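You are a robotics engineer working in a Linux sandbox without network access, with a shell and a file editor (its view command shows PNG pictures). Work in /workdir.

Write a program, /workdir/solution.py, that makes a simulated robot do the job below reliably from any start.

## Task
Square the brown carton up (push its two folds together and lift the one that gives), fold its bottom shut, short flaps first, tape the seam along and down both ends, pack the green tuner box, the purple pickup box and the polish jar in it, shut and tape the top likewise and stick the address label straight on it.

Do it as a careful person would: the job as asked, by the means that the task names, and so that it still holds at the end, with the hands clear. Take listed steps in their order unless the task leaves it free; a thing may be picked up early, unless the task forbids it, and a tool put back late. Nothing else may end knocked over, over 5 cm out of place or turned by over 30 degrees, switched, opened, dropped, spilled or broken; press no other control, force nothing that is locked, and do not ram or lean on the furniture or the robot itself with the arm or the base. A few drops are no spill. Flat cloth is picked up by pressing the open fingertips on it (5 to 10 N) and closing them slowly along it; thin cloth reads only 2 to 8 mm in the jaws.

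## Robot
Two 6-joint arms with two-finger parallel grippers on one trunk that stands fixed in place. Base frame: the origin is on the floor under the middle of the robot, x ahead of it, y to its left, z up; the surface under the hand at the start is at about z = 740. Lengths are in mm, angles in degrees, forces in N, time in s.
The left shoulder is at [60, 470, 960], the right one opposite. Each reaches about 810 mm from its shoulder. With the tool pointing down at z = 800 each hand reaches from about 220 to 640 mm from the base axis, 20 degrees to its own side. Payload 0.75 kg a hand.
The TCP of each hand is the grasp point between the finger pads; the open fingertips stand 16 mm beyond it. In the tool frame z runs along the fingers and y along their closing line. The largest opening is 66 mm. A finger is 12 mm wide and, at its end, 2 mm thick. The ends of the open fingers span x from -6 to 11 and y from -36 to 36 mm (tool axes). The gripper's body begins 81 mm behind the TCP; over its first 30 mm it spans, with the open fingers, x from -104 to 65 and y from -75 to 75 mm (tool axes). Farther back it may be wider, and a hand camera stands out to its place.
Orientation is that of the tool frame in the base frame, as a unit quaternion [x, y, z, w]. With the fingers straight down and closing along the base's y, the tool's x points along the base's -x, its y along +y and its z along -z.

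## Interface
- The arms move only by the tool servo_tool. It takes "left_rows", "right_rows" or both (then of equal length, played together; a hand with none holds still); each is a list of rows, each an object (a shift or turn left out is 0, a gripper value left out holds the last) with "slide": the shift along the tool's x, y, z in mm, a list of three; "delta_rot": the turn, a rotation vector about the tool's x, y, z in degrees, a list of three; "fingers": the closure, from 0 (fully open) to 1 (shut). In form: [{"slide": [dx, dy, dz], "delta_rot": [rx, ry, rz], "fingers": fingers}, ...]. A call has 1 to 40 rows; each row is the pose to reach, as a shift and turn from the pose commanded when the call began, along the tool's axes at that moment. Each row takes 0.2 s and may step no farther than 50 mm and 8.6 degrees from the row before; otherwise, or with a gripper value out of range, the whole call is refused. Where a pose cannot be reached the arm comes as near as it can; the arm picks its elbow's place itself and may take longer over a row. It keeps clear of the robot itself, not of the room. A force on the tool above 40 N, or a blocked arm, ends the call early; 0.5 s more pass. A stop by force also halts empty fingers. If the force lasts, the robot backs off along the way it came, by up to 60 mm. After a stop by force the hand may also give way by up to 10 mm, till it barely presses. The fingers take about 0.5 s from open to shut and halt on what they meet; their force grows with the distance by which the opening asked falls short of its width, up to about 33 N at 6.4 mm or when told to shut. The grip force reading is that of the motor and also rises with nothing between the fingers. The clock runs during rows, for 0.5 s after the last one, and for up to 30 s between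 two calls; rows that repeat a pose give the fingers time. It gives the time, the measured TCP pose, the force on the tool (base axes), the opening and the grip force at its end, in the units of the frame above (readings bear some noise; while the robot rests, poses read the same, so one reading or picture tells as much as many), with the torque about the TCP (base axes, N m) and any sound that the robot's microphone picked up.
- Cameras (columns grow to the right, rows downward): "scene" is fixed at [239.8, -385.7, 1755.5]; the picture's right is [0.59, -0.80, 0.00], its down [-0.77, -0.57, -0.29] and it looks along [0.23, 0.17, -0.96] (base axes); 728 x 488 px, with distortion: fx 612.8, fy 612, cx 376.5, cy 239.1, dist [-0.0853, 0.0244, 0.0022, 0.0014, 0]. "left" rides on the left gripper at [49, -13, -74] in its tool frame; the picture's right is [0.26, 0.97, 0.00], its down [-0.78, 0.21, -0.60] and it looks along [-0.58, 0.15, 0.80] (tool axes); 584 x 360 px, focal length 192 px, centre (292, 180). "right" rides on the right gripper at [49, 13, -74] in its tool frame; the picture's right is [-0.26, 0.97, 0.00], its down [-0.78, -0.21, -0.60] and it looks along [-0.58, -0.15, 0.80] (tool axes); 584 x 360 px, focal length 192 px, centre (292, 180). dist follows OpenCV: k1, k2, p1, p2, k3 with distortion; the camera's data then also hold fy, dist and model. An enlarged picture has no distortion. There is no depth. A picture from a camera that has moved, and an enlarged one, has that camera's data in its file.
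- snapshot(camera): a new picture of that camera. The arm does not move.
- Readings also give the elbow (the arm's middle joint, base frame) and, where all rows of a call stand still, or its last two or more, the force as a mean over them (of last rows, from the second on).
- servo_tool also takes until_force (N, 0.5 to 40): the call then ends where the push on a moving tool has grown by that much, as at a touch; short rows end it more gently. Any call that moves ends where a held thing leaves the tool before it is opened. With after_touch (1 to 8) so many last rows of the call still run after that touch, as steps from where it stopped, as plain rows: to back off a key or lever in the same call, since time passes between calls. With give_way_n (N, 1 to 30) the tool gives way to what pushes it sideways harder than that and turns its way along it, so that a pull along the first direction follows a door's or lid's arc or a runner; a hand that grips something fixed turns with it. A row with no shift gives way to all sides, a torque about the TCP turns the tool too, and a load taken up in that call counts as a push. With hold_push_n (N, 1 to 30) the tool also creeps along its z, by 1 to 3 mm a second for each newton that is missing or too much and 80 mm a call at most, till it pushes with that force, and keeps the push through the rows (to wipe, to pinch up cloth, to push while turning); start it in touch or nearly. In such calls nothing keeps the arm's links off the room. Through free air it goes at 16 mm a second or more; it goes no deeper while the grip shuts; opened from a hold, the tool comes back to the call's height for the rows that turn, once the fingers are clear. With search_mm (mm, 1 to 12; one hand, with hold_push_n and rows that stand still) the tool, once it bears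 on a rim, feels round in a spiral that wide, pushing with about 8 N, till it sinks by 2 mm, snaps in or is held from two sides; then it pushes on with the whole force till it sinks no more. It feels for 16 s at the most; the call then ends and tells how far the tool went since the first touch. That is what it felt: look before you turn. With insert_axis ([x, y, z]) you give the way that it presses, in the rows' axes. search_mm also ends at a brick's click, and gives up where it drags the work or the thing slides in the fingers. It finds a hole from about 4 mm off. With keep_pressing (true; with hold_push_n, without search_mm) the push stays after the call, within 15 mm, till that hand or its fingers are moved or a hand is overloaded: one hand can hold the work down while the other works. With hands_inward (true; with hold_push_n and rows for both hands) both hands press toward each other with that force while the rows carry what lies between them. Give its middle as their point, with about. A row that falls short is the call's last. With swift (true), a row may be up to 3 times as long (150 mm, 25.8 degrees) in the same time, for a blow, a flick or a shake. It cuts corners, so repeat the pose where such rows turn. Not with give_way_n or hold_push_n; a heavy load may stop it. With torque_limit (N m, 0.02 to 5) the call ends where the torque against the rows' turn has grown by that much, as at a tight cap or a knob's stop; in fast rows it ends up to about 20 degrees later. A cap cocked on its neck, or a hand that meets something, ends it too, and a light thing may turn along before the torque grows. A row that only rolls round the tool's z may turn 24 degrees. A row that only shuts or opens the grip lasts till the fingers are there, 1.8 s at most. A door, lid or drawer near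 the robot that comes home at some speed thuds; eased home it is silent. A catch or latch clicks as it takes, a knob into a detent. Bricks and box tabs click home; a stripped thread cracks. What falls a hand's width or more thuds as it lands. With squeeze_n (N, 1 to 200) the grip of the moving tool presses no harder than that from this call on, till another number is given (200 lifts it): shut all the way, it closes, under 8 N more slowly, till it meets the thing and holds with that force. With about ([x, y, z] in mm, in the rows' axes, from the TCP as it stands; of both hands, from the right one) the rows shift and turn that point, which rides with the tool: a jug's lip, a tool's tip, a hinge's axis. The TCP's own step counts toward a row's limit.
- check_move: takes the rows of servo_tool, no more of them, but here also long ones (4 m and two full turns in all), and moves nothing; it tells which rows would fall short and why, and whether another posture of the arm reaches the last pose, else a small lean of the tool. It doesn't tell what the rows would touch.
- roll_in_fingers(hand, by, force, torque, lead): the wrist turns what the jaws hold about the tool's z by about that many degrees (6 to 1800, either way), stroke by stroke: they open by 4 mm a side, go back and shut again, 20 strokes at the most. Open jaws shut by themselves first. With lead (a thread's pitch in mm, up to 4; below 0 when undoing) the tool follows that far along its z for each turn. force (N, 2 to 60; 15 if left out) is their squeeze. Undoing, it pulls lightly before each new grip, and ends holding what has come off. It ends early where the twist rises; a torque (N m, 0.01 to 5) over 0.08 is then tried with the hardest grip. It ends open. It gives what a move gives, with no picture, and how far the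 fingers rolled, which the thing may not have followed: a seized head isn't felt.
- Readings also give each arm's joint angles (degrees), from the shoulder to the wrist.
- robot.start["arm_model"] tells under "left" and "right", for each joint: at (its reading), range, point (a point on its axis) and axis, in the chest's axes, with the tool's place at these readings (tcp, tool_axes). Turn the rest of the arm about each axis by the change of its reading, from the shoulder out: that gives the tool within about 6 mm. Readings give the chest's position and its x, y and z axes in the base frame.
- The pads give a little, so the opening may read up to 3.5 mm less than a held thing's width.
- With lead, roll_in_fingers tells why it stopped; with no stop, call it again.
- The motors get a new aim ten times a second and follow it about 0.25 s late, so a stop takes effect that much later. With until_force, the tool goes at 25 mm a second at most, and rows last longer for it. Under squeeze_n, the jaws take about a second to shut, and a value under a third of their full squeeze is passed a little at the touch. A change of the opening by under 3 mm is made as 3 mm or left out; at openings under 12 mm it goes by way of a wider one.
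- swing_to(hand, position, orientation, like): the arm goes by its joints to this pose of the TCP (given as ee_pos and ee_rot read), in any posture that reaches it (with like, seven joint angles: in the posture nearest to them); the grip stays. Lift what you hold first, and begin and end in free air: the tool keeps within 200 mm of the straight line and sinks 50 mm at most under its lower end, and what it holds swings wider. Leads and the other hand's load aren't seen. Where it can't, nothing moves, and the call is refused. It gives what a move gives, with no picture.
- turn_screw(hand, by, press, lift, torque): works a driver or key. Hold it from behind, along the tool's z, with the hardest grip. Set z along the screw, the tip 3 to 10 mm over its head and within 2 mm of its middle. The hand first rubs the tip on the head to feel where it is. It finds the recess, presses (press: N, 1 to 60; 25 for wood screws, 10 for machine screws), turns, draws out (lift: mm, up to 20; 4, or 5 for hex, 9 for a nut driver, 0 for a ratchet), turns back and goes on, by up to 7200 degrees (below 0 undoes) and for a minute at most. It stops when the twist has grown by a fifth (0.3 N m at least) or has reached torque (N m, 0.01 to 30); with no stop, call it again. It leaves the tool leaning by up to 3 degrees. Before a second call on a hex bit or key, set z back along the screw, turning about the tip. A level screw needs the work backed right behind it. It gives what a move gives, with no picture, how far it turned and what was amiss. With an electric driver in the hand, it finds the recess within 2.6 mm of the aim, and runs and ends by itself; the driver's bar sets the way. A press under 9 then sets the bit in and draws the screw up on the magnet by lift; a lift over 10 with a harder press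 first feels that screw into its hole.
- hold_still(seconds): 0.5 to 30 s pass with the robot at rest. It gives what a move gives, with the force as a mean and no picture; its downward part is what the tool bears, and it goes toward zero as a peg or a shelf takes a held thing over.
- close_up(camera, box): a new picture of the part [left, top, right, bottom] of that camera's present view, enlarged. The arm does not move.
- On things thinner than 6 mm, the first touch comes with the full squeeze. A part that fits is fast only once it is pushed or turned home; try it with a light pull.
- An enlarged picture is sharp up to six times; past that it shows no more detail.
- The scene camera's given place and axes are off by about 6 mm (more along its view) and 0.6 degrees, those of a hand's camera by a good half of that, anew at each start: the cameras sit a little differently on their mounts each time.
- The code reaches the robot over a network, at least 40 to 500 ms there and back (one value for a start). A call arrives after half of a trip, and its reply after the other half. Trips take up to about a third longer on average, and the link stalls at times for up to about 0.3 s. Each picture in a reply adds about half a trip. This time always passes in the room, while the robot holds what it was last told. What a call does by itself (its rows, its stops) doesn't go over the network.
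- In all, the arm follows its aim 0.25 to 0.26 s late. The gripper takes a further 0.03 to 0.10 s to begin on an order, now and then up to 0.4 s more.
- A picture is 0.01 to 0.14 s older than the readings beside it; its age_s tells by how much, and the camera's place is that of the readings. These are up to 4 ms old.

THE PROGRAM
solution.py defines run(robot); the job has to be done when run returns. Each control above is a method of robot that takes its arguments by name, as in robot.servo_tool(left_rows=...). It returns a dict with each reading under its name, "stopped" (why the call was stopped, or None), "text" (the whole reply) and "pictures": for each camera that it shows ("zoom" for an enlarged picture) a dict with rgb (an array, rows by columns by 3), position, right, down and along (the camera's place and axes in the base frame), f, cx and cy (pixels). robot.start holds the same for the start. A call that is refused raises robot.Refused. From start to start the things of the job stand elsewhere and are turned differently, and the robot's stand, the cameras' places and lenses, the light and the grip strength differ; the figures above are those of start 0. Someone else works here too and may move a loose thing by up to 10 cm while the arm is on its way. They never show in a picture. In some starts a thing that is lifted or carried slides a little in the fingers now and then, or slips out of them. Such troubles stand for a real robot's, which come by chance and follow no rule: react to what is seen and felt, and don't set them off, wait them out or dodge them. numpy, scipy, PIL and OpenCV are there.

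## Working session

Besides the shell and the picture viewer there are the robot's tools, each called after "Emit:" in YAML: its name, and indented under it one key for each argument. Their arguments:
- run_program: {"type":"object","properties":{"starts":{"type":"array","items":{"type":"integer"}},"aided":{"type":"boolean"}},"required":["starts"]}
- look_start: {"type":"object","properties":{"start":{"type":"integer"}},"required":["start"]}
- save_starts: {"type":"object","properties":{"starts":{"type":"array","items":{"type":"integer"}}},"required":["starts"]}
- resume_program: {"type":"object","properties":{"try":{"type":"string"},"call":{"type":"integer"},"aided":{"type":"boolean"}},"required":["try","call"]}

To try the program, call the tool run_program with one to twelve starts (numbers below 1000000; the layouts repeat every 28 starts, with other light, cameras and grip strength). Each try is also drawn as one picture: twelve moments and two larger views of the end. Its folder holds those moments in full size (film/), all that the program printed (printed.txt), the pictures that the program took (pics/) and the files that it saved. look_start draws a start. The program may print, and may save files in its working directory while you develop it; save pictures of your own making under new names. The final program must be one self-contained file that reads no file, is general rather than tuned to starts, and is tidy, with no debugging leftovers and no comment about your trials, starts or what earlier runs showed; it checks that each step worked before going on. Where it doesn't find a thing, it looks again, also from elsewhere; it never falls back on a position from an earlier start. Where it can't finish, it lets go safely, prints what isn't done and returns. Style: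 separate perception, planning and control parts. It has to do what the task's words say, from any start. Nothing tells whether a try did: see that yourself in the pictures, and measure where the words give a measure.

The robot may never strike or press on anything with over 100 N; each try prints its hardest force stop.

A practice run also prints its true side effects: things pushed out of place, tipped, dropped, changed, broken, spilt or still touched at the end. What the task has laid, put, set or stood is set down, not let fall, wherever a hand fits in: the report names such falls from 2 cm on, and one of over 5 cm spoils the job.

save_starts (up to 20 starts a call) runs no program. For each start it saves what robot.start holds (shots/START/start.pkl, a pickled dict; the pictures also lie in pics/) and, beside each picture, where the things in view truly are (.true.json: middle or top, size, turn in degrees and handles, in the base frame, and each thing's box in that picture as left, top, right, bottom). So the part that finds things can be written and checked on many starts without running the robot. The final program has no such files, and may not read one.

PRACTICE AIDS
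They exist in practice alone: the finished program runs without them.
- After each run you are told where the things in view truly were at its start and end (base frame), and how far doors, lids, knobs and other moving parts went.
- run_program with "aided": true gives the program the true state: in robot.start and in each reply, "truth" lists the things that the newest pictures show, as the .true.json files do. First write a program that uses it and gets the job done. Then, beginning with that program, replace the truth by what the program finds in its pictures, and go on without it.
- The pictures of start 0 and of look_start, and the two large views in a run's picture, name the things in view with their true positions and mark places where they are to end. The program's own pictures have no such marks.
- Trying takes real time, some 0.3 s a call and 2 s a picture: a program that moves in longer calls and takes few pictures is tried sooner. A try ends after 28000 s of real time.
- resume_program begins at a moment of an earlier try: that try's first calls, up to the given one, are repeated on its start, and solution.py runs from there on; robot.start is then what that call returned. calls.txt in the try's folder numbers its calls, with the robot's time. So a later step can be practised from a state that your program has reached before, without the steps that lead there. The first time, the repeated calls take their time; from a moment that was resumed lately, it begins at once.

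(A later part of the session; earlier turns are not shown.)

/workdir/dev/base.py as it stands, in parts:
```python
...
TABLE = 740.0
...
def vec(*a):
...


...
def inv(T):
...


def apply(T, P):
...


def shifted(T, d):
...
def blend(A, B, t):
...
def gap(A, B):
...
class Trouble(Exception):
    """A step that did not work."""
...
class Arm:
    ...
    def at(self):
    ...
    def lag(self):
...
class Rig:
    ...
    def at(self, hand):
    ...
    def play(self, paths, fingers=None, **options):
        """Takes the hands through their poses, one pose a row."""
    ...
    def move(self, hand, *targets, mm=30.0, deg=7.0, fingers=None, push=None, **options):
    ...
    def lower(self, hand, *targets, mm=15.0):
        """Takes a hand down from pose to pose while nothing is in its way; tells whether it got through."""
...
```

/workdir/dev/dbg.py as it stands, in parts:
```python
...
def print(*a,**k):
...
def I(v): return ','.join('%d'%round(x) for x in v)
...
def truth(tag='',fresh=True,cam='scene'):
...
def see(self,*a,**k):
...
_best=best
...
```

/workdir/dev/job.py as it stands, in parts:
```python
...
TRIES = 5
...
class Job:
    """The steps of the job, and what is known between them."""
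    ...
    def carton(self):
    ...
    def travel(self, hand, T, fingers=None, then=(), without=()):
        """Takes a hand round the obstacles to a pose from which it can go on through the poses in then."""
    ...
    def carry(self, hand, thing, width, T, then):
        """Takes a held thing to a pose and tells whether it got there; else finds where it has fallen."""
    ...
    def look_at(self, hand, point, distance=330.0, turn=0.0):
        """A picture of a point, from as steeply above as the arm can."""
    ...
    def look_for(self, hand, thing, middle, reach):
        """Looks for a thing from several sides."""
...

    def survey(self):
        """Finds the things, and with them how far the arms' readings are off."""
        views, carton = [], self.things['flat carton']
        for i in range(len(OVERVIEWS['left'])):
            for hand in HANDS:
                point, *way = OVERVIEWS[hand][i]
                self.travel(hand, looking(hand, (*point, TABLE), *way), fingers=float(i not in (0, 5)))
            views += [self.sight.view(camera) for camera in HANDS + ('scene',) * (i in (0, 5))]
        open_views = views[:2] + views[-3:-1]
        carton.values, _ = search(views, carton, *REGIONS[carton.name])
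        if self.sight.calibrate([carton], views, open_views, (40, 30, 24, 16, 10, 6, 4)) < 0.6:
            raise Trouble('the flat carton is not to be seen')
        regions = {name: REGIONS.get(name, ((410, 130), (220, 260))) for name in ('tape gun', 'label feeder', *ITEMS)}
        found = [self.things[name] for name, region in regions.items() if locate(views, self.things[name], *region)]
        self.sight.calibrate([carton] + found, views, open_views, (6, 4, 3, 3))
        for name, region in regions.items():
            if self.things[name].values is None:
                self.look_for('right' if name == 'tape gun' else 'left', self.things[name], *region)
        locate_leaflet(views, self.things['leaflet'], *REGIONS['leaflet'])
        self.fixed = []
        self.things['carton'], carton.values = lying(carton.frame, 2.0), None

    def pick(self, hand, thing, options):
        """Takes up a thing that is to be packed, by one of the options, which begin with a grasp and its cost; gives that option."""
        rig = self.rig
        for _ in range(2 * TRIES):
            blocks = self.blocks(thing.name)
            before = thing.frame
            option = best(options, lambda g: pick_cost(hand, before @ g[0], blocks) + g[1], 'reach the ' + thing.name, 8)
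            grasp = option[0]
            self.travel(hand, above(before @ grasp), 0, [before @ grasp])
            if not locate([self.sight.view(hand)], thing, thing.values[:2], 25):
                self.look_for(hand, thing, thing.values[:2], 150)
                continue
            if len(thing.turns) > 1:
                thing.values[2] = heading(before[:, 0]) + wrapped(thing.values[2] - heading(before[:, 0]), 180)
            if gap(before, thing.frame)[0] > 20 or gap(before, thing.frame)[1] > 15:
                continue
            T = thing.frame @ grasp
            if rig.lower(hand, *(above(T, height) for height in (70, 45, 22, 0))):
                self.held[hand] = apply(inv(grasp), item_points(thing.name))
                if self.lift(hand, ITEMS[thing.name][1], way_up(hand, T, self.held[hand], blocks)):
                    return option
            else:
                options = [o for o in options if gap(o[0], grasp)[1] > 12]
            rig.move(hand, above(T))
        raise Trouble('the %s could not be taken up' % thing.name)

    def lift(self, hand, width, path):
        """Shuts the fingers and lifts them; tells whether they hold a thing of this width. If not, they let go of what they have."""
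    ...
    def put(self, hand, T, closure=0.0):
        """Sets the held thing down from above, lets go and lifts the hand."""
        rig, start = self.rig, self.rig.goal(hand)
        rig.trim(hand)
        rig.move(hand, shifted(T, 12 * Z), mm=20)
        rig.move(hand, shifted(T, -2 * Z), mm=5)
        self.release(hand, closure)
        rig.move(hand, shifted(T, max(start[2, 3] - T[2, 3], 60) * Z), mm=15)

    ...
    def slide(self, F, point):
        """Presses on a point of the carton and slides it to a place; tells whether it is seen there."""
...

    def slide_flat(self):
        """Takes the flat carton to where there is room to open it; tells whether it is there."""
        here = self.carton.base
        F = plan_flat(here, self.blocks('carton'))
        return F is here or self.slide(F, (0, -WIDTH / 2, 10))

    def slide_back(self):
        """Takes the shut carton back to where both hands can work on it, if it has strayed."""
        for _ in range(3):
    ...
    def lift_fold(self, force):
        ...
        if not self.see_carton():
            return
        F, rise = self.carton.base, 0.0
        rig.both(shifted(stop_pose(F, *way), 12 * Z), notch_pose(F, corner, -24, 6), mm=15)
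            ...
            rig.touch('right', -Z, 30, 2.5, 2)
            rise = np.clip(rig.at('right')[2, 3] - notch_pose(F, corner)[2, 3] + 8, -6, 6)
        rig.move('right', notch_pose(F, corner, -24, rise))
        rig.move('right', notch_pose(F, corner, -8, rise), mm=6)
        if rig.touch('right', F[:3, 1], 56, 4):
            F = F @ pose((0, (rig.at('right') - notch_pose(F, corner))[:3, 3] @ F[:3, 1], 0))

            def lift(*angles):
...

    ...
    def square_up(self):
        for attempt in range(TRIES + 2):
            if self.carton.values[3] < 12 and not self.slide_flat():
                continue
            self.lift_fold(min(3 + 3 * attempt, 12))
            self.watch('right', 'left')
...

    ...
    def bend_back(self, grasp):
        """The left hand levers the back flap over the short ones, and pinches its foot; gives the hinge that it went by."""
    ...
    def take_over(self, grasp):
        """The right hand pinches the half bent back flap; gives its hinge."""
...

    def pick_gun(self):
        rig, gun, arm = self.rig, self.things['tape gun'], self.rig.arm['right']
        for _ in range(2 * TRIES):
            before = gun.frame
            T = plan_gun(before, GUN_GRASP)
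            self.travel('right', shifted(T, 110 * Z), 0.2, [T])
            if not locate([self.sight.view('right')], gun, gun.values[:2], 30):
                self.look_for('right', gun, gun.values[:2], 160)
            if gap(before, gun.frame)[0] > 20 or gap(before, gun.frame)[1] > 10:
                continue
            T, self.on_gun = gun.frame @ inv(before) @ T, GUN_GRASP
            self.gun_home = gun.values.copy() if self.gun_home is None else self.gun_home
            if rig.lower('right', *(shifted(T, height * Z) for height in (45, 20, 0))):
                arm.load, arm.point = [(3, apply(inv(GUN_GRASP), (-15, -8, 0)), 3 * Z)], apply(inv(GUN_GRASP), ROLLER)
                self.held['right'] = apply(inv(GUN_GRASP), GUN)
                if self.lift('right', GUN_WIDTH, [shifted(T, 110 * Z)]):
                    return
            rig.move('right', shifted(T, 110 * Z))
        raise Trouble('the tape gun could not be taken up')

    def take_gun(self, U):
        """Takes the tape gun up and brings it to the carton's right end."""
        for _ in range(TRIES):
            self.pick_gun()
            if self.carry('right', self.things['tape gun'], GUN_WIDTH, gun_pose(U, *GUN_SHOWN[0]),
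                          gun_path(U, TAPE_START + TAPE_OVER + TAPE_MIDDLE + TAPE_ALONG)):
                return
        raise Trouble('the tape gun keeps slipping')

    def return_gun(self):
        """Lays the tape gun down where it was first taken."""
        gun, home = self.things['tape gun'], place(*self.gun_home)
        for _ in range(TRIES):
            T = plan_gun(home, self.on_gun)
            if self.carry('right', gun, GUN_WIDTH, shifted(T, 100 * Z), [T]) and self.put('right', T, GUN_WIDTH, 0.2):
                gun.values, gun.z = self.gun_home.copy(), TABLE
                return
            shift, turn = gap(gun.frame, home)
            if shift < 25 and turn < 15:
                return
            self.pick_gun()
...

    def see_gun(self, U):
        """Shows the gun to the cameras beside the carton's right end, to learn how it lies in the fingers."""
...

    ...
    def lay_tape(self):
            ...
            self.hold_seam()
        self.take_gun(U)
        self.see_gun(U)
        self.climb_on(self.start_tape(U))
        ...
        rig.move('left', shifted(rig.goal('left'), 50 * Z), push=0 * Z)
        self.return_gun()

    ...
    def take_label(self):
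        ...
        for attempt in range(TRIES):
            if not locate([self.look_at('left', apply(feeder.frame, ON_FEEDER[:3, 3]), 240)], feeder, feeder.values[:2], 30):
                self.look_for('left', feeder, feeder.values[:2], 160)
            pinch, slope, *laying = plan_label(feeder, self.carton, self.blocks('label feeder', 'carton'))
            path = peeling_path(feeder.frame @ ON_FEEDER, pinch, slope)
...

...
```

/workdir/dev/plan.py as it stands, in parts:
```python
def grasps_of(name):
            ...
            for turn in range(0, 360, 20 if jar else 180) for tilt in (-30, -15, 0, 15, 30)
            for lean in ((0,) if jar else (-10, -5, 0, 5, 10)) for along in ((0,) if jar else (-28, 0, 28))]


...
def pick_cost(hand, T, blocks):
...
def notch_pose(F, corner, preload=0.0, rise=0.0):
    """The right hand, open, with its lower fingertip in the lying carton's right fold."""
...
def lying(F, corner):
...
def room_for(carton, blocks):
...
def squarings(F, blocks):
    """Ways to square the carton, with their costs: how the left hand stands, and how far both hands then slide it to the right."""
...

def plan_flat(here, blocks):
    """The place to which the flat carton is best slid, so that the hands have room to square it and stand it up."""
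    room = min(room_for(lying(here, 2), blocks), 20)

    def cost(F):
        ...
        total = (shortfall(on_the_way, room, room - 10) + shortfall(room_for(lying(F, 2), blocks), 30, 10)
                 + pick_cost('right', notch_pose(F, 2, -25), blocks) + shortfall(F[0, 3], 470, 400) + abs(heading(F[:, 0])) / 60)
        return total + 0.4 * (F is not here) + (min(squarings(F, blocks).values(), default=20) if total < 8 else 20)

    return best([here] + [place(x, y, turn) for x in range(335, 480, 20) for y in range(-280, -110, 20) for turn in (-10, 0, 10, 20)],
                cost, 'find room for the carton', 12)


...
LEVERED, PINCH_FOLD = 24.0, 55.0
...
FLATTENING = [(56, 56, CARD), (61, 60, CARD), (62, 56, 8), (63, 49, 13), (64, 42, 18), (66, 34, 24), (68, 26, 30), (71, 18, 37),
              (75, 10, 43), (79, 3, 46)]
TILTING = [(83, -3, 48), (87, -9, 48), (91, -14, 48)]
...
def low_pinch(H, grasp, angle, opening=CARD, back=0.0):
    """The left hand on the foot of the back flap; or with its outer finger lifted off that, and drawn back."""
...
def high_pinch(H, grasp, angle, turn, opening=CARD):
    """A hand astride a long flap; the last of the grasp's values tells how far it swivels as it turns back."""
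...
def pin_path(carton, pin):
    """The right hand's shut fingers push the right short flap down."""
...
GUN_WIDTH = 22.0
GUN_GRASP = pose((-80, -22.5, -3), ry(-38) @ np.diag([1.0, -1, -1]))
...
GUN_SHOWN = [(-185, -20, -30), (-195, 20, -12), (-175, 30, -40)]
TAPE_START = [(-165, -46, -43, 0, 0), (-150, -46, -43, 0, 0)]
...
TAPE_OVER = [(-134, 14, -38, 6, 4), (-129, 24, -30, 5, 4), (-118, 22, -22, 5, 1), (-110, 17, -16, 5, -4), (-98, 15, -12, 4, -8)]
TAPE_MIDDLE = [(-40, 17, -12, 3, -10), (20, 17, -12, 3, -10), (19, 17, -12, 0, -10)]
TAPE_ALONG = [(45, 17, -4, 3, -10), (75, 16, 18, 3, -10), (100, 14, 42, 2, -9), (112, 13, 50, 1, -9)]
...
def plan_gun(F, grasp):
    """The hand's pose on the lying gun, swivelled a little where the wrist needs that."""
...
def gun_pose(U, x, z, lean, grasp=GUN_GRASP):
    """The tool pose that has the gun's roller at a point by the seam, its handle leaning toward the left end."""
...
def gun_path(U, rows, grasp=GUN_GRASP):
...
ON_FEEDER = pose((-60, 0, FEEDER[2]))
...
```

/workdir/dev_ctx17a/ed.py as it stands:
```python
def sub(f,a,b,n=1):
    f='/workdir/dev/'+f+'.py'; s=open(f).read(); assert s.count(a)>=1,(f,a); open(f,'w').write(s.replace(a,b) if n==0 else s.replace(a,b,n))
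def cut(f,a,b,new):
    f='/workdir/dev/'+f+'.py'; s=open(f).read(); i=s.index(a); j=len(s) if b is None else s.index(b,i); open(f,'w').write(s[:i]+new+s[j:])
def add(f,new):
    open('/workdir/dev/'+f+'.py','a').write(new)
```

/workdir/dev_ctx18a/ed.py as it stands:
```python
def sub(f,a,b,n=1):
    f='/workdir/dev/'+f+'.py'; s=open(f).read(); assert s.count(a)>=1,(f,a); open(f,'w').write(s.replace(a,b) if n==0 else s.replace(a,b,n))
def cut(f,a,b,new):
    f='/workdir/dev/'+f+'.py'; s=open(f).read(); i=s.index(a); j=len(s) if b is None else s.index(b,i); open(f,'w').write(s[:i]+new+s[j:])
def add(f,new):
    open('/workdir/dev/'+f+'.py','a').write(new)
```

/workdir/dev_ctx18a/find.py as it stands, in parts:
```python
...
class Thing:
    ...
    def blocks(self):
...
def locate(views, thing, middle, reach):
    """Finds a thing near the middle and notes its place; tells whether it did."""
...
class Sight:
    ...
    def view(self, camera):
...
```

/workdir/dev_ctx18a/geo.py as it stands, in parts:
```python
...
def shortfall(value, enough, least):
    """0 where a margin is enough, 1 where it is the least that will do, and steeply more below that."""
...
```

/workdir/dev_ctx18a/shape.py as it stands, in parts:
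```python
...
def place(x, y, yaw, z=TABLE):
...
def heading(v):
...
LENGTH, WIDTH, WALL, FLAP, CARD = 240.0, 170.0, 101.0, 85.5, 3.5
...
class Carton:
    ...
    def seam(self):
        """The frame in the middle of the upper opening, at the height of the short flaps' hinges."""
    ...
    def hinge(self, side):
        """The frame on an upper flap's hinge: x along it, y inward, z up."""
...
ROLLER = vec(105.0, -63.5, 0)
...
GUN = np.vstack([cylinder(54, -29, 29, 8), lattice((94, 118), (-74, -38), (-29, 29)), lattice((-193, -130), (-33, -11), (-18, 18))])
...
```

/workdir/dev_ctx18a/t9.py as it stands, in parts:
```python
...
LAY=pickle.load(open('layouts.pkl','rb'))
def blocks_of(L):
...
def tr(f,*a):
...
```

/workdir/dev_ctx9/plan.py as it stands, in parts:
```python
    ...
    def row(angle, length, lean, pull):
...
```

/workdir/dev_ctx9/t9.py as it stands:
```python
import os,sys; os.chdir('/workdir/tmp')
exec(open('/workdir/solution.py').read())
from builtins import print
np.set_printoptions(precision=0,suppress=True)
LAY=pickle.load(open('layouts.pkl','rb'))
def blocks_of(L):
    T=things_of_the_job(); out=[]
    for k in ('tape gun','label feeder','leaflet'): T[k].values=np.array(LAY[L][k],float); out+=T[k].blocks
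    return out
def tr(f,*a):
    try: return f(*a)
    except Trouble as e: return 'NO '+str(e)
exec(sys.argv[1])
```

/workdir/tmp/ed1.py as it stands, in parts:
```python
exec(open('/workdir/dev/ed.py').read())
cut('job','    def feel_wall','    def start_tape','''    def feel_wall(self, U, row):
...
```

```bash
cd /workdir; python3 - <<'E'
exec(open('/workdir/dev/ed.py').read())
cut('job',"    def pick_gun(self):","    def see_gun(self, U):",'''    def pick_gun(self):
        """Takes the tape gun up; gives the frame in which it was found lying."""
        rig, gun, arm, found = self.rig, self.things['tape gun'], self.rig.arm['right'], []
        for _ in range(2 * TRIES):
            before = gun.frame
            T = plan_gun(before, GUN_GRASP)
            self.travel('right', shifted(T, 110 * Z), 0.2, [T])
            self.see('right', gun)
            if gap(before, gun.frame)[0] > 20 or gap(before, gun.frame)[1] > 10:
                continue
            T, self.on_gun, found = gun.frame @ inv(before) @ T, GUN_GRASP, found + [gun.frame]
            if rig.lower('right', *(shifted(T, height * Z) for height in (45, 20, 0))):
                arm.load, arm.point = [(3, apply(inv(GUN_GRASP), (-15, -8, 0)), 3 * Z)], apply(inv(GUN_GRASP), ROLLER)
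                self.held['right'] = apply(inv(GUN_GRASP), GUN)
                if self.lift('right', GUN_WIDTH, [shifted(T, 110 * Z)]):
                    return found[0]
            rig.move('right', shifted(T, 110 * Z))
        raise Trouble('the tape gun could not be taken up')

    def take_gun(self, U):
        """Brings the tape gun to the carton's right end; gives the frame in which it lay."""
        found, path = [], gun_path(U, TAPE_START + TAPE_OVER + TAPE_MIDDLE + TAPE_ALONG)
        for _ in range(TRIES):
            found.append(self.pick_gun())
            if self.carry('right', self.things['tape gun'], GUN_WIDTH, gun_pose(U, *GUN_SHOWN[0]), path):
                return found[0]
        raise Trouble('the tape gun keeps slipping')

    def return_gun(self, home):
        gun = self.things['tape gun']
        for _ in range(TRIES):
            T = plan_gun(home, self.on_gun)
            if self.carry('right', gun, GUN_WIDTH, shifted(T, 110 * Z), [T]):
                self.put('right', T, 0.2)
                gun.values, gun.z = vec(*home[:2, 3], heading(home[:, 0])), TABLE
                self.see('right', gun)
            shift, turn = gap(gun.frame, home)
            if shift < 22 and turn < 14:
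                return
            self.pick_gun()
        raise Trouble('the tape gun could not be put back')

''')
sub('job',"""        self.take_gun(U)
""","""        home = self.take_gun(U)
""")
sub('job',"self.return_gun()","self.return_gun(home)")
sub('job',"""    def survey(self):""","""    def see(self, hand, thing):
        \"\"\"Finds a thing anew, from where the hand is if it has not strayed.\"\"\"
        if not locate([self.sight.view(hand)], thing, thing.values[:2], 30):
            self.look_for(hand, thing, thing.values[:2], 160)

    def survey(self):""")
sub('job',"""            if not locate([self.sight.view(hand)], thing, thing.values[:2], 25):
                self.look_for(hand, thing, thing.values[:2], 150)
                continue
""","""            if not self.see(hand, thing):
                continue
""")
sub('job',"""        \"\"\"Finds a thing anew, from where the hand is if it has not strayed.\"\"\"
        if not locate([self.sight.view(hand)], thing, thing.values[:2], 30):
            self.look_for(hand, thing, thing.values[:2], 160)
""","""        \"\"\"Finds a thing anew; tells whether that could be done from where the hand is.\"\"\"
        if locate([self.sight.view(hand)], thing, thing.values[:2], 30):
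            return True
        self.look_for(hand, thing, thing.values[:2], 160)
        return False
""")
sub('job',"""            self.see('right', gun)
            if gap(before, gun.frame)[0] > 20 or gap(before, gun.frame)[1] > 10:""","""            if not self.see('right', gun) or gap(before, gun.frame)[0] > 20 or gap(before, gun.frame)[1] > 10:""")
sub('job',"""            if not locate([self.look_at('left', apply(feeder.frame, ON_FEEDER[:3, 3]), 240)], feeder, feeder.values[:2], 30):
                self.look_for('left', feeder, feeder.values[:2], 160)
""","""            if not locate([self.look_at('left', apply(feeder.frame, ON_FEEDER[:3, 3]), 240)], feeder, feeder.values[:2], 30):
                self.look_for('left', feeder, feeder.values[:2], 160)
""")
sub('job',"""        rig.move(hand, shifted(T, 12 * Z), mm=20)
        rig.move(hand, shifted(T, -2 * Z), mm=5)
""","""        for height, step in ((12, 20), (-2, 5)):
            if rig.arm[hand].width > 3:
                rig.move(hand, shifted(T, height * Z), mm=step)
""")
sub('plan',"for lean in ((0,) if jar else (-10, -5, 0, 5, 10))","for lean in ((-12, 0, 12) if jar else (-10, -5, 0, 5, 10))")
sub('plan',"def plan_flat(here, blocks):","def plan_flat(here, blocks, bother):")
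sub('plan',"""+ abs(heading(F[:, 0])) / 60)
        return total + 0.4 * (F is not here) +""","""+ abs(heading(F[:, 0])) / 60)
        return total + (F is not here) * (bother + gap(here, F)[1] / 40) +""")
sub('plan',"for y in range(-280, -110, 20) for turn","for y in range(-280, -30, 20) for turn")
sub('plan',"room to square it and stand it up.\"\"\"","room to square it; bother is the cost of sliding.\"\"\"")
sub('job',"""    def slide_flat(self):
        \"\"\"Takes the flat carton to where there is room to open it; tells whether it is there.\"\"\"
        here = self.carton.base
        F = plan_flat(here, self.blocks('carton'))
        return F is here or self.slide(F, (0, -WIDTH / 2, 10))
""","""    def slide_flat(self):
        \"\"\"Takes the flat carton to where there is room to open it.\"\"\"
        for attempt in range(TRIES):
            here = self.carton.base
            F = plan_flat(here, self.blocks('carton'), 0.3 + attempt ** 2 / 2)
            if F is here or self.slide(F, (0, -WIDTH / 2, 10)):
                return
""")
sub('job',"""            if self.carton.values[3] < 12 and not self.slide_flat():
                continue
""","""            if self.carton.values[3] < 12:
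                self.slide_flat()
""")
sub('job',"""            rise = np.clip(rig.at('right')[2, 3] - notch_pose(F, corner)[2, 3] + 8, -6, 6)
        rig.move('right', notch_pose(F, corner, -24, rise))
        rig.move('right', notch_pose(F, corner, -8, rise), mm=6)
""","""            rise = np.clip(rig.at('right')[2, 3] - notch_pose(F, corner)[2, 3] + 7.5, -6, 6)
        rig.move('right', notch_pose(F, corner, -24, rise))
        rig.move('right', notch_pose(F, corner, -14, rise), mm=6)
        rise += np.clip(rig.arm['right'].lag[2], -6, 0)
        rig.move('right', notch_pose(F, corner, -8, rise), mm=6)
""")
E
grep -n "def locate" -A26 dev/find.py | head -60; ./all.sh; python3 dev/t9.py "
import time
for L in range(28):
    t=time.time(); F=place(*LAY[L]['carton'][:3]) if 'carton' in LAY[L] else None
    if F is None: print(LAY[L].keys()); break
    r=tr(plan_flat,F,blocks_of(L),0.3); print(L,I(LAY[L]['carton'][:3]),'->', 'stay' if r is F else r if isinstance(r,str) else I([*r[:2,3],heading(r[:,0])]),'%.0fs'%(time.time()-t))
"
```

```text
78:def locate(views, thing, middle, reach):
79-    """Finds a thing near the middle and notes its place; tells whether it did."""
80-    values, quality = search(views, thing, middle, reach)
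81-    if quality < 0.22:
82-        return False
83-    model = Model(thing.parts, values, (20, 20, 20 if len(thing.turns) > 1 else 0.01), views)
84-    fit([model], (12, 8, 5, 4, 3, 3))
85-    if model.agreement < 0.4 or model.seen < 15:
86-        return False
87-    thing.values = model.values
88-    return True
89-
90-
91:def locate_leaflet(views, leaflet, middle, reach):
92-    """The leaflet's foot shows its distance and its turn; where it stands along that line is told by its outline."""
93-    foot, _ = search(views, leaflet, middle, reach)
94-    models = [Model(leaflet.parts, foot + along * direction(foot[2] + 90), (30, 40, 10), views) for along in (-160, -80, 0, 80, 160)]
95-    for model in models:
96-        fit([model], (20, 14, 9, 6, 4, 3))
97-    model = max(models, key=lambda m: m.seen)
98-    leaflet.values = model.values if model.seen > 40 else None
99-
100-
101-def brown_area(views, carton):
102-    """How much of a carton's outline, in mm², the views show to be brown, less what they show not to be."""
103-    total = 0.0
104-    for view in views:
105-        scale = np.linalg.norm(view.pose()[:3, 3] - carton.frame[:3, 3]) / view.f[0]
106-        total += scale ** 2 * (2 * view.score('brown') - 1)[(view.cover(carton.solids) > 0) & (view.hidden == 0)].sum()
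107-    return total
108-
109-
110-def search_carton(views, guess, reach, turn):
111-    """The guess, shifted and turned so that it lies on brown in all the views."""
112-    shifts = lattice(*[np.arange(-reach, reach + 1, 12.0)] * 2, (0,))
113-    found = []
114-    for angle in np.arange(-turn, turn + 1, 7.0):
115-        carton = Carton(guess.values + np.eye(8)[2] * angle, guess.z)
116-        points = np.vstack([[0.8 * p + 0.2 * s.mean(0) for p in s[[0, 3, 5, 6]]] for s in carton.solids])
117-        match = 0
dict_keys(['flat carton', 'tape gun', 'label feeder', 'green tuner box', 'purple pickup box', 'polish jar', 'leaflet'])
```

```bash
cd /workdir; cat > tmp/pf.py <<'E'
import time
def old(here, blocks):
    room = min(room_for(lying(here, 2), blocks), 20)
    def cost(F):
        on_the_way = min(room_for(lying(blend(here, F, t), 2), blocks) for t in (0.33, 0.67))
        total = (shortfall(on_the_way, room, room - 10) + shortfall(room_for(lying(F, 2), blocks), 30, 10)
                 + pick_cost('right', notch_pose(F, 2, -25), blocks) + shortfall(F[0, 3], 470, 400) + abs(heading(F[:, 0])) / 60)
        return total + 0.4 * (F is not here) + (min(squarings(F, blocks).values(), default=20) if total < 8 else 20)
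    return _best([here] + [place(x, y, turn) for x in range(335, 480, 20) for y in range(-280, -110, 20) for turn in (-10, 0, 10, 20)],cost, 'find room for the carton', 12)
best=_best
for L in range(int(sys.argv[2]),28,2):
    t=time.time(); v=LAY[L]['flat carton']; F=place(*v[:3]); bl=blocks_of(L)
    o=[]
    for r in (tr(old,F,bl),tr(plan_flat,F,bl,0.3)):
        o.append('stay' if r is F else r if isinstance(r,str) else I([*r[:2,3],heading(r[:,0])]))
    print(L,I(v[:3]),'->',*o,'%.0fs'%(time.time()-t),flush=True)
E
(python3 dev/t9.py "exec(open('pf.py').read())" 0 > tmp/a.txt &  python3 dev/t9.py "exec(open('pf.py').read())" 1 > tmp/b.txt; wait); sort -n tmp/a.txt tmp/b.txt
```

```text
0 441,-182,-5 -> stay stay 25s
1 399,-238,-8 -> 415,-220,10 415,-220,10 27s
2 445,-165,0 -> 435,-220,0 435,-220,0 25s
3 454,-214,8 -> 435,-240,0 435,-240,0 27s
4 445,-115,0 -> 415,-160,0 415,-160,0 20s
5 491,-70,5 -> stay stay 19s
6 481,-186,-16 -> 435,-180,20 415,-200,-10 26s
7 453,-126,-12 -> stay stay 21s
8 508,-140,-4 -> 455,-120,10 435,-160,0 25s
9 484,-125,-10 -> 415,-180,0 415,-180,0 18s
10 427,-159,18 -> 475,-120,0 455,-100,0 16s
11 445,-15,0 -> stay stay 10s
12 415,-204,-7 -> 455,-240,20 455,-240,20 23s
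13 494,-43,5 -> 435,-120,10 435,-100,0 15s
14 474,-68,5 -> 475,-120,0 455,-100,0 15s
15 414,-246,-6 -> stay stay 22s
16 357,-65,0 -> 475,-120,10 395,-60,10 11s
17 484,-185,-1 -> 435,-180,10 435,-220,0 24s
18 384,-204,1 -> 335,-260,0 335,-260,0 11s
19 318,-164,20 -> 335,-220,10 335,-220,10 11s
20 476,-261,12 -> 415,-240,20 395,-240,10 20s
21 484,-165,20 -> 455,-160,10 455,-160,10 27s
22 500,-167,-25 -> 455,-120,0 455,-120,0 23s
23 435,-151,6 -> 435,-200,0 435,-200,0 23s
24 363,-106,4 -> 435,-120,-10 435,-100,0 17s
25 445,-115,0 -> 435,-160,0 435,-160,0 20s
26 505,-252,-13 -> 435,-200,10 435,-200,10 25s
27 479,-93,16 -> 455,-140,0 475,-140,10 23s
```

```bash
cd /workdir; for s in 093_start3 093_start5 093_start11; do echo "== $s"; sed -n '/stand_up done/,/close_flaps done/p' runs/$s/log.txt | cut -c1-170 | head -48; done
```

```text
== 093_start3
     ~ stand_up done #145 t=311 cpu 1: C 343,-253,876 y-27.0 t90; wall 68; Tlrfb 0,-,1,1
plan find room to work (400 -200 30) 1.0
plan fold the back flap (90 45 180) 0.5
plan hold the short fla (-83 40 0 42 180) 0.1
plan fold the front fla (-97 -38 0 0) 0.4
plan press the back fla (-88 -68 180 -10) 0.9
plan fold the right fla (10 -15 0) 0.5
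   see #150 0.94 411,-201,62,69,1,2,0,1 err 3,-8,-1,1
   see #157 0.85 393,-184,33,67,0,2,2,1 err 4,-6,0,0
[pull_square] #160 t=346 | L 433,-85,1000 lag 1,0,-3 F 13,-22,4 w 2 | R 479,-296,989 lag 0,1,-1 F -1,4,-1 w 2
     ~  C 322,-242,877 y-59.0 t90; wall 90; Blrfb 0,-1,0,0; Tlrfb 0,0,1,0
[fold_right] #164 t=356 | R 433,-221,1040 lag 3,0,3 F 1,0,-6 w 56
     ~  C 315,-229,876 y-60.0 t90; wall 86; Blrfb 0,58,0,-1; Tlrfb 0,0,1,0
plan hold the carton (-30 -45 180) 0.0
   see #169 0.92 398,-192,31,87,0,1,50,0 err 4,-5,0,0
   follow #177 0.91 397,-192,31,87,0,1,50,0 err 4,-3,0,0
   press l 1,-3,3 8
   ease 1,-3,3 8
[fold_left] #184 t=391 | L 427,-81,923 lag 1,-3,3 F -1,0,9 w 40
     ~  C 319,-238,876 y-58.0 t90; wall 87; Blrfb 110,50,0,0
   ease 2,-3,9 4
   follow #192 0.33 397,-192,31,87,100,1,50,0 err 8,-7,-4,-1
   press r 1,2,2 7
   follow #197 0.91 402,-193,35,88,100,1,100,0 err 3,-5,1,0
[pin_right] #197 t=405 | R 403,-286,918 lag 1,2,2 F 3,2,9 w 0
     ~  C 324,-236,876 y-56.0 t90; wall 88; Blrfb 115,103,0,0; Tlrfb 1,0,1,0
   ease 2,-2,8 3
[bend_back] #201 t=413 | L 418,-84,932 lag 3,-1,2 F -5,15,5 w 5
   follow #206 0.62 404,-201,36,91,92,0,92,50 err 9,-7,3,3
[take_over] #208 t=422 | R 485,-247,967 lag 2,-1,-1 F 11,0,-1 w 2
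   press r 4,4,14 13
   press r 3,4,6 13
[fold_back] #214 t=435 | L 344,-35,1019 lag 2,0,1 F 0,1,-7 w 26 | R 474,-260,923 lag 3,4,6 F 11,1,4 w 6
     ~  C 272,-267,874 y-57.0 t89; wall 87; Blrfb 68,96,0,12; Tlrfb -,0,1,-
   see #219 0.00 0.61 351,-225,33,87,90,-3,90,90 err 3,-3,0,-1
   see #223 0.62 0.62 352,-225,32,88,90,-3,90,90 err 4,-3,-1,0
   press l 20,1,23 19
[fold_front] #227 t=455 | L 280,-149,912 lag 20,1,23 F -2,-8,10 w 49
     ~  C 283,-232,871 y-71.0 t88; wall 91; Blrfb 123,92,1,0; Tlrfb 1,-5,1,-
     ~ close_flaps done #230 t=457 cpu 10: C 306,-235,877 y-70.0 t75; wall 92; Blrfb 139,90,11,-14; Tlrfb 1,-1,-1,-
== 093_start5
     ~ stand_up done #182 t=356 cpu 1: C 328,-264,876 y-28.0 t90; wall 67; Blrfb 0,0,0,-1; Tlrfb -,-,1,-
plan find room to work (400 -200 30) 1.0
plan fold the back flap (90 45 180) 0.5
plan hold the short fla (-83 40 0 42 180) 0.1
plan fold the front fla (-97 -38 0 0) 0.4
plan press the back fla (-88 -68 180 -10) 0.9
plan fold the right fla (10 -15 0) 0.5
   see #187 0.91 405,-200,63,67,3,-2,0,1 err 10,7,1,0
   see #194 0.76 389,-180,32,67,2,-2,3,1 err 9,9,1,2
[pull_square] #197 t=392 | L 432,-85,997 lag 2,-1,0 F 6,-12,-2 w 3 | R 479,-297,990 lag 0,2,-1 F 3,4,0 w 3
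     ~  C 314,-253,876 y-61.0 t90; wall 90; Blrfb 0,-1,0,0
[fold_right] #201 t=402 | R 435,-220,1040 lag 0,-1,3 F 2,1,-6 w 56
     ~  C 309,-241,877 y-62.0 t90; wall 87; Blrfb 0,61,0,-1
plan hold the carton (-30 -45 180) 0.0
   see #206 0.75 397,-192,30,87,2,-2,51,1 err 7,10,2,1
   follow #214 0.86 396,-194,29,87,2,-2,51,1 err 7,9,1,0
   press l 1,-2,2 8
   ease 1,-2,2 8
[fold_left] #221 t=434 | L 429,-84,925 lag 1,-2,2 F 3,-4,10 w 40
     ~  C 316,-256,876 y-60.0 t90; wall 90; Blrfb 105,51,0,0
   ease 2,-2,8 4
   follow #229 0.59 396,-194,29,87,100,-2,51,1 err 12,9,-3,-1
   press r 3,3,2 7
   follow #234 0.85 401,-196,33,88,100,-2,100,1 err 7,11,2,0
[pin_right] #234 t=447 | R 398,-288,918 lag 3,3,2 F 1,0,9 w 0
     ~  C 316,-250,876 y-59.0 t90; wall 88; Blrfb 115,104,0,0; Tlrfb 1,0,1,0
   ease 2,0,7 3
[bend_back] #238 t=454 | L 420,-86,932 lag 2,-2,2 F -5,16,6 w 6
   follow #243 0.54 401,-196,33,88,92,0,92,50 err 9,12,2,0
[take_over] #245 t=463 | R 482,-250,969 lag 2,-1,-3 F 14,-1,-1 w 3
   press r 4,4,12 13
   press r 3,3,4 13
[fold_back] #251 t=476 | L 348,-36,1020 lag 1,-1,1 F 1,1,-7 w 26 | R 469,-261,925 lag 3,3,4 F 12,-1,4 w 6
     ~  C 261,-270,874 y-61.0 t89; wall 87; Blrfb 69,97,0,12; Tlrfb -,0,0,6
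   see #256 0.09 0.71 347,-223,29,88,90,-1,90,90 err 7,7,0,0
   see #260 0.72 348,-221,30,87,90,-3,91,90 err 8,9,1,-1
   press l 16,-2,23 19
[fold_front] #264 t=494 | L 282,-139,911 lag 16,-2,23 F -5,-4,11 w 49
     ~  C 276,-232,870 y-76.0 t88; wall 91; Blrfb 124,92,1,0; Tlrfb 1,-5,0,8
     ~ close_flaps done #267 t=495 cpu 10: C 290,-242,884 y-74.0 t78; wall 92; Blrfb 141,91,8,-10; Tlrfb 1,-1,0,1
== 093_start11
     ~ stand_up done #129 t=264 cpu 1: C 316,-234,876 y-67.0 t90; wall 84; Blrfb 0,0,1,-1
plan find room to work (400 -200 30) 1.0
plan fold the back flap (90 45 180) 0.5
plan hold the short fla (-83 40 0 42 180) 0.1
plan fold the front fla (-97 -38 0 0) 0.4
plan press the back fla (-88 -68 180 -10) 0.9
plan fold the right fla (10 -15 0) 0.5
   see #134 0.93 401,-210,23,85,-2,2,0,-1 err 1,-3,0,0
   see #141 0.84 397,-194,30,84,-2,3,0,-2 err 0,-3,0,0
[pull_square] #144 t=294 | L 433,-85,1000 lag 1,0,-3 F 15,-20,3 w 2 | R 479,-297,987 lag 0,2,1 F -11,-1,-3 w 2
     ~  C 323,-243,877 y-60.0 t90; wall 89; Blrfb 0,0,1,0
[fold_right] #148 t=304 | R 435,-221,1042 lag 1,0,1 F 1,0,-5 w 56
     ~  C 319,-236,876 y-60.0 t90; wall 87; Blrfb 0,50,1,0
plan hold the carton (-30 -45 180) 0.0
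   see #153 0.87 397,-196,30,88,-1,1,50,-1 err -1,-2,0,1
   follow #161 0.89 394,-195,30,88,-1,1,50,-1 err -1,-1,0,1
   press l 1,-3,3 8
   ease 1,-3,3 8
[fold_left] #168 t=335 | L 424,-82,923 lag 1,-3,3 F 1,-1,10 w 40
     ~  C 325,-250,877 y-60.0 t90; wall 91; Blrfb 106,50,0,0
   ease 2,-4,8 4
   follow #176 0.56 394,-195,30,88,100,1,50,-1 err -8,-2,-4,0
   press r 2,2,3 7
   follow #181 0.81 401,-190,35,88,100,1,100,-1 err 0,0,0,0
[pin_right] #181 t=347 | R 399,-289,917 lag 2,2,3 F 3,2,9 w 0
     ~  C 327,-238,876 y-55.0 t90; wall 87; Blrfb 108,104,-1,0
   ease 2,-2,7 3
[bend_back] #185 t=354 | L 415,-81,931 lag 3,0,3 F -5,15,5 w 3
   follow #190 0.83 398,-193,36,88,92,0,92,50 err 0,-1,-1,0
[take_over] #192 t=362 | R 482,-242,968 lag 2,-1,-1 F 4,-1,-1 w 2
   press r 1,0,-1 13
   press r 2,1,-1 13
[fold_back] #198 t=375 | L 341,-32,1021 lag 2,-1,0 F 0,2,-6 w 26 | R 471,-252,930 lag 2,1,-1 F 10,1,7 w 0
     ~  C 315,-246,876 y-54.0 t90; wall 87; Blrfb 90,90,-1,90; Tlrfb -,0,0,1
   see #203 0.87 389,-197,36,89,90,-1,90,90 err 1,-1,0,1
   press l 6,-2,1 19
[fold_front] #207 t=389 | L 328,-124,933 lag 6,-2,1 F 5,-14,27 w 48
     ~  C 316,-243,876 y-54.0 t90; wall 87; Blrfb 90,90,90,90; Tlrfb 0,0,-1,-
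     ~ close_flaps done #210 t=390 cpu 9: C 316,-243,876 y-54.0 t90; wall 87; Blrfb 90,90,90,90; Tlrfb 0,0,-1,-
```

```bash
cd /workdir; sed -n '/^def flap_pose/,/^TAPE_START/p' dev/plan.py | head -215
```

```text
def flap_pose(H, grasp, angle, turn, opening=CARD, height=62.0):
    """A hand astride a flap, the outer fingertip on it; grasp gives the place along the hinge, the lean along it and the roll."""
    along, lean, roll = grasp
    turned = H[:3, :3] @ rot(X, -turn)
    return fingertip_pose(on_flap(H, angle, height, along) + opening / 2 * turned[:, 1],
                          turned @ rot(Y, lean) @ aim(-Z, Y) @ rz(roll), -turned[:, 2])


def fold_stages(pinched, end):
    """Rows of flap angle, hand's turn, opening and height that go on from a pinch: the jaws open, and one finger pushes."""
    first = [(pinched + 2, pinched, 0, 62), (pinched + 4, pinched - 2, 15, 61), (pinched + 6, pinched - 5, 25, 60)]
    return first + [(a, np.interp(a, (pinched + 9, 88), (pinched - 9, 0)), np.interp(a - pinched, (9, 22), (35, 56)), 58)
                    for a in np.linspace(pinched + 9, end, 10)]


def flap_block(carton, side, angle=0.0, depth=80.0):
    """A long flap, with the room on its outer side to this depth."""
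    return Block(carton.hinge(side) @ pose(R=rot(X, -angle)) @ pose((0, (CARD - depth) / 2, FLAP / 2)), (LENGTH - 3, depth, FLAP))


def short_fold_cost(carton, grasp, blocks):
    H = carton.hinge('right')
    path = [flap_pose(H, grasp, 0, 0, height=107)] + [flap_pose(H, grasp, a, a) for a in (0, 16, 32, 48)]
    path += [flap_pose(H, grasp, *row) for row in fold_stages(48, SHORT_FOLD)[3::2]]
    return (strain('right', path) + shortfall(clearance(path[3:], [flap_block(carton, s) for s in ('front', 'back')], 56), 10, 3)
            + shortfall(clearance(path, blocks, 30), 30, 10) + abs(grasp[1]) / 60)


SHORT_FOLD = 104.0
SHORT_GRASPS = [(along, lean, roll) for along in (-20, -10, 0, 10, 20) for lean in (-15, 0, 15) for roll in (0, 180)]
BACK_GRASPS = [(90, lean, 180) for lean in (42, 45, 48)]
FRONT_GRASPS = [(-x, -lean, 0, 0) for x, lean in ((99, 34), (97, 38), (95, 42))]
FROM_ABOVE, FROM_NEAR, FROM_THE_END = vec(0, 0, 73), vec(0, 0, 56), vec(-50, 0, 12)
LEVERED, PINCH_FOLD = 24.0, 55.0

# A long flap that leans in by a degree or two bars the short ones.
SPREADING = [(a, a, CARD, 62) for a in (0, -6, -12, -12, -6, -1)]

# From a pinch to pressing a long flap flat, in rows of the flap's angle, the hand's turn and the opening.
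FLATTENING = [(56, 56, CARD), (61, 60, CARD), (62, 56, 8), (63, 49, 13), (64, 42, 18), (66, 34, 24), (68, 26, 30), (71, 18, 37),
              (75, 10, 43), (79, 3, 46)]
TILTING = [(83, -3, 48), (87, -9, 48), (91, -14, 48)]
SHUTTING = [(91, -14, 39), (91, -14, 30), (91, -13, 21), (91, -9, 12), (91, -4, 5), (91, 0, 0)]
STRADDLING = [(83, 0, 48), (87, 0, 48), (91, 0, 48)]
SURFACE = 5.75


def body_block(carton):
    return Block(carton.seam @ pose((0, 0, SURFACE - 54)), (247, 177, 108))


def crease_torque(angle, length):
    """About what it takes, in N mm, to hold a flap of this length at an angle."""
    return (0.44 * np.maximum(angle, 0) + 5.6 * np.clip(angle / 10, 0, 1)) * length / 20


def lever_pose(H, grasp, turn, opening=22.0):
    """A hand astride the foot of the back flap, its inner fingertip on the left short flap."""
    return flap_pose(H @ pose((0, 20, -9)), grasp, 0, turn, -opening, 0)


def left_push(H, grasp, angle, radius=39.0, opening=40.0):
    """The inner fingertip on the outside of the left short flap, while the outer one passes outside the back flap."""
    return shifted(lever_pose(H, grasp, 0, opening), H[:3, :3] @ (ry(-angle) @ vec(6, 0.75 * opening - 24.25, radius) - ry(-100) @ vec(6, 0, 39)))


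def low_pinch(H, grasp, angle, opening=CARD, back=0.0):
    """The left hand on the foot of the back flap; or with its outer finger lifted off that, and drawn back."""
    T = flap_pose(H, grasp, angle, angle, height=4) @ pose((0, 0, -back))
    return shifted(T, ((CARD - opening) / 3 + min(back / 3, 8)) * H[:3, :3] @ rot(X, -angle) @ Y)


def back_flap_path(carton, grasp):
    """The outline of the left hand's way as it folds the left flap and the back flap."""
    H = carton.hinge('back')
    return ([flap_pose(H, grasp, 0, 0)] + [left_push(H, grasp, a, 62, 66) for a in (-20, 65)] + [left_push(H, grasp, a) for a in (15, 100)]
            + [low_pinch(H, grasp, *row) for row in ((LEVERED,), (PINCH_FOLD,), (PINCH_FOLD, 26, 60))])


def back_flap_cost(carton, grasp, blocks):
    path = back_flap_path(carton, grasp)
    body = np.vstack([apply(T, BODY) for T in path])
    return (strain('left', path[:1] + route(path[0], path[1:], 80, 16)) + shortfall(clearance(path, blocks + [TOP], 30), 25, 6) + (grasp[1] - 42) / 10
            + shortfall(min(b.distance(body).min() for b in (body_block(carton), flap_block(carton, 'front'))), 6, 0))


def high_pinch(H, grasp, angle, turn, opening=CARD):
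    """A hand astride a long flap; the last of the grasp's values tells how far it swivels as it turns back."""
    P = pose(on_flap(H, angle, 60, grasp[0]))
    return P @ pose(R=rz(grasp[3] * np.clip(1 - turn / 50, 0, 1))) @ inv(P) @ flap_pose(H, grasp[:3], angle, turn, opening, 60)


def front_flap_path(carton, grasp):
    """The outline of the left hand's way as it folds the front flap; it ends with a fingertip on either side of the seam."""
    return [high_pinch(carton.hinge('front'), grasp, *row) for row in [(a, a) for a in range(0, 60, 12)] + FLATTENING[1::2] + STRADDLING[-1:]]


def front_flap_cost(carton, grasp, blocks):
    path = front_flap_path(carton, grasp)
    return (strain('left', [shifted(path[0], carton.hinge('front')[:3, :3] @ FROM_THE_END)] + path)
            + shortfall(clearance(path, blocks + [TOP], 48), 25, 6) - grasp[1] / 100)


def plan_front_pinch(carton, blocks):
    """The right hand's grasp on the upright front flap."""
    H = carton.hinge('front')

    def cost(grasp):
        path = [flap_pose(H, grasp, 0, 0, height=135)] + [flap_pose(H, grasp, *row) for row in SPREADING[::2]]
        return strain('right', path) + shortfall(clearance(path, blocks, 46), 40, 10) + abs(grasp[0]) / 300 + abs(grasp[1]) / 100

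    return best([(along, lean, roll) for along in (0, 30, 55) for lean in (0, 15, 30) for roll in (0, 180)], cost, 'take the front flap', 12)


BACK_HOLDS = [(-105, 30, 180), (-105, 15, 180), (-80, 15, 180), (-30, -30, 180), (-30, -45, 180)]


def holding_cost(carton, grasp, blocks):
    """The right hand holds the carton by its back flap, in line with the push on the left one."""
    path = [flap_pose(carton.hinge('back'), grasp, 0, 0, height=height) for height in (120, 62)]
    return strain('right', path) + shortfall(clearance(path, blocks, 46), 40, 10)


def pin_path(carton, pin):
    """The right hand's shut fingers push the right short flap down."""
    return [reaching(carton.seam, (*pin[:2], z), pin[2:]) for z in (110, 40, -5)]


def plan_pin(carton, blocks):
    flaps = [flap_block(carton, 'front')] + [flap_block(carton, 'back', a) for a in (0, 45, 90)]

    def cost(pin):
        path = pin_path(carton, pin)
        return (strain('right', path) + shortfall(clearance(line(path[0], path[2], 25), flaps, 0), 16, 3)
                + shortfall(clearance(path, blocks + [TOP], 0), 30, 10) + (-83 - pin[0]) / 40 + abs(pin[3] - 45) / 50)

    return best([(x, y, azimuth, down, roll) for x in (-83, -90) for y in (30, 40) for azimuth in (-20, -10, 0, 10)
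                 for down in (30, 36, 42) for roll in (0, 180)], cost, 'hold the short flap down', 8)


def plan_high_pinch(carton, pin, blocks):
    H, front = carton.hinge('back'), [flap_block(carton, 'front', a, CARD) for a in (0, 30, 60, 80)]

    def cost(grasp):
        path = [high_pinch(H, grasp, 50, 50) @ pose((0, 0, -55))] + [high_pinch(H, grasp, *row) for row in FLATTENING[1::3] + TILTING[::2] + SHUTTING[2::3]]
        return (strain('right', line(pin_path(carton, pin)[0], path[0], 80, 20) + path) + shortfall(clearance(path, blocks + [TOP], 48), 30, 10)
                + shortfall(min(b.distance(apply(T, BODY)).min() for T in path for b in (body_block(carton), front[0])), 16, 4)
                + shortfall(clearance(path[-1:], front, 0), 14, 4) - grasp[0] / 100)

    return best([(x, lean, pin[-1], swivel) for x in (-88, -97) for lean in (-45, -52, -60, -68) for swivel in (-25, -18, -10)],
                cost, 'press the back flap down', 8)


GUN_WIDTH = 22.0
GUN_GRASP = pose((-80, -22.5, -3), ry(-38) @ np.diag([1.0, -1, -1]))

# The roller's way by the seam, in rows of x, z, the handle's lean, and the push along x and z.
GUN_SHOWN = [(-185, -20, -30), (-195, 20, -12), (-175, 30, -40)]
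TAPE_START = [(-165, -46, -43, 0, 0), (-150, -46, -43, 0, 0)]
```

```bash
cd /workdir; cat > dev/x.py <<'E'
def tips(j,h):
    A=j.rig.arm[h]; H=j.carton.hinge('back'); w=A.width/2
    return ' '.join(I(apply(inv(H)@A.at,(0,s*w,16))) for s in (-1,1))
def snap(j,tag):
    print(tag,'| L',tips(j,'left'),'lag',I(j.rig.arm['left'].lag@j.carton.seam[:3,:3]),'F',I(j.rig.arm['left'].force@j.carton.seam[:3,:3]),'w %.0f'%j.rig.arm['left'].width,'| R',tips(j,'right'),'lag',I(j.rig.arm['right'].lag@j.carton.seam[:3,:3]),'w %.0f'%j.rig.arm['right'].width)
    j.sight.view('left'); j.sight.view('right'); truth(fresh=False)
def fold_back(self, low, pin, high):
    rig, lifted = self.rig, pin_path(self.carton, pin)[1]
    snap(self,'start')
    held = self.bend_back(low)
    snap(self,'bent')
    rig.move('right', lifted, shifted(lifted, 30 * Z - 45 * held[:3, 0]), mm=20, push=0 * Z)
    snap(self,'unpinned')
    H = self.take_over(high)
    snap(self,'taken')
    rows = [(10, 0), (18, 0), (26, 0)] + [(26, back) for back in (5, 10, 17, 25, 35, 47, 60)]
    path = [low_pinch(held, low, PINCH_FOLD - 3, *row) for row in rows]
    path += [shifted(path[-1], x * H[:3, 0]) for x in (10, 20, 30, 40)]
    rows += rows[-1:]*4
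    for a,b in ((0,3),(3,6),(6,10),(10,14)):
        rig.play({'left': path[a:b], 'right': [high_pinch(H, high, 54, 54)]}, {'left': [1 - row[0] / 66 for row in rows[a:b]]},
             push={'left': np.zeros((b-a, 3)), 'right': -3 * Z}, loose=True)
        snap(self,'out%d'%b)
    R=FLATTENING + TILTING
    for a,b in ((0,2),(2,5),(5,8),(8,13)):
        rows=R[a:b]; hand='right'
        self.rig.play({hand: [high_pinch(H, high, *row) for row in rows]}, {hand: [1 - row[2] / 66 * (row[2] > CARD) for row in rows]},
                      push={hand: [np.interp(row[0], (0, 56, 66, 91), (0, 3, 9, 13)) * -Z for row in rows]}, loose=True)
        snap(self,'flat%d'%b)
    raise Trouble('x')
Job.fold_back=fold_back
E
./mk.py close_flaps x @93_3:stand_up
```

```text
resume /workdir/runs/093_start3 state n 145 first call 1 2.9 s servo_tool
```

Emit:
resume_program:
  try: "093_start3"
  call: 145
  aided: true

```text
start 3: the program ran to its end; ended at 448 s after 96 calls; force stops 0; side effects: parts carton back bottom is still touched; pc pickup is still touched; pc tuners is still touched; pc polish is still touched; picture: runs/095_start3/film.png
truly, at the start (base frame, mm): green tuner box middle [468.0, 282.0, 757.0], turned 149.0 degrees; brown carton inside top [410.0, -222.0, 828.0], turned -81.0 degrees; purple pickup box middle [445.0, 6.0, 759.0], turned -87.0 degrees; polish jar middle [442.0, 155.0, 761.0], turned -9.0 degrees; address label middle [507.0, 64.0, 815.0], turned -72.0 degrees; brown carton left bottom flap middle [360.0, -194.0, 749.0], turned to 0.0 degrees (shut 90.0, open 0.0); brown carton front bottom flap middle [362.0, -229.0, 742.0], turned to 0.0 degrees (shut 90.0, open 0.0); brown carton left wall middle [449.0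, -180.0, 749.0], turned to 2.0 degrees (shut 90.0, open 0.0); brown carton left top flap middle [538.0, -167.0, 749.0], turned to 0.0 degrees (shut 90.0, open 0.0); brown carton back bottom flap middle [387.0, -397.0, 752.0], turned to 0.0 degrees (shut 90.0, open 0.0); brown carton front top flap middle [547.0, -201.0, 742.0], turned to 0.0 degrees (shut 90.0, open 0.0); brown carton back wall middle [480.0, -383.0, 752.0], turned to 178.0 degrees (shut 90.0, open 0.0); brown carton right bottom flap middle [396.0, -431.0, 745.0], turned to -0.0 degrees (shut 90.0, open 0.0); brown carton right wall middle [485.0, -418.0, 745.0], turned to 2.0 degrees (shut 90.0, open 0.0); brown carton back top flap middle [573.0, -369.0, 752.0], turned to 0.0 degrees (shut 90.0, open 0.0); brown carton right top flap middle [574.0, -404.0, 745.0], turned to -0.0 degrees (shut 90.0, open 0.0)
truly, at the end (base frame, mm): brown carton middle [300.0, -241.0, 876.0], turned -54.0 degrees; green tuner box middle [5.0, -82.0, 850.0], turned -179.0 degrees; brown carton inside top [370.0, -190.0, 921.0], turned -54.0 degrees; purple pickup box middle [-1.0, 85.0, 852.0], turned -180.0 degrees; polish jar middle [3.0, -2.0, 854.0], turned -9.0 degrees; address label middle [507.0, 64.0, 815.0], turned -72.0 degrees; brown carton right bottom flap middle [416.0, -254.0, 923.0], turned to 89.9 degrees (shut 90.0, open 0.0); brown carton right wall middle [442.0, -288.0, 876.0], turned to 89.9 degrees (shut 90.0, open 0.0); brown carton back bottom flap middle [405.0, -164.0, 927.0], turned to 90.1 degrees (shut 90.0, open 0.0); brown carton left wall middle [298.0, -92.0, 877.0], turned to 89.9 degrees (shut 90.0, open 0.0); brown carton left bottom flap middle [323.0, -127.0, 923.0], turned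 to 89.9 degrees (shut 90.0, open 0.0); brown carton back wall middle [440.0, -139.0, 876.0], turned to 90.1 degrees (shut 90.0, open 0.0); brown carton front bottom flap middle [299.0, -242.0, 970.0], turned to -1.1 degrees (shut 90.0, open 0.0); brown carton right top flap middle [442.0, -288.0, 786.0], turned to -0.0 degrees (shut 90.0, open 0.0); brown carton left top flap middle [298.0, -92.0, 787.0], turned to 1.2 degrees (shut 90.0, open 0.0); brown carton back top flap middle [441.0, -138.0, 783.0], turned to -1.5 degrees (shut 90.0, open 0.0)
truly, parts that move: brown carton left bottom flap turns from 90 (shut) to 0 (open) degrees: 0 at the start, 0 to 112.7 on the way, 89.9 at the end; brown carton front bottom flap turns from 90 (shut) to 0 (open) degrees: 0 at the start, -1.3 to 3.4 on the way, -1.1 at the end; brown carton left wall turns from 90 (shut) to 0 (open) degrees: 2 at the start, 2 to 135 on the way, 89.9 at the end; brown carton left top flap turns from 90 (shut) to 0 (open) degrees: 0 at the start, 0 to 1.4 on the way, 1.2 at the end; brown carton back bottom flap turns from 90 (shut) to 0 (open) degrees: 0 at the start, -1.2 to 90.1 on the way, 90.1 at the end; brown carton front top flap turns from 90 (shut) to 0 (open) degrees: 0 at the start, -1.2 to 2.9 on the way, 2.2 at the end; brown carton back wall turns from 90 (shut) to 0 (open) degrees: 178 at the start, 45 to 178 on the way, 90.1 at the end; brown carton right bottom flap turns from 90 (shut) to 0 (open) degrees: -0 at the start, -1.3 to 109.8 on the way, 89.9 at the end
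FAILED close_flaps Trouble('x')
```

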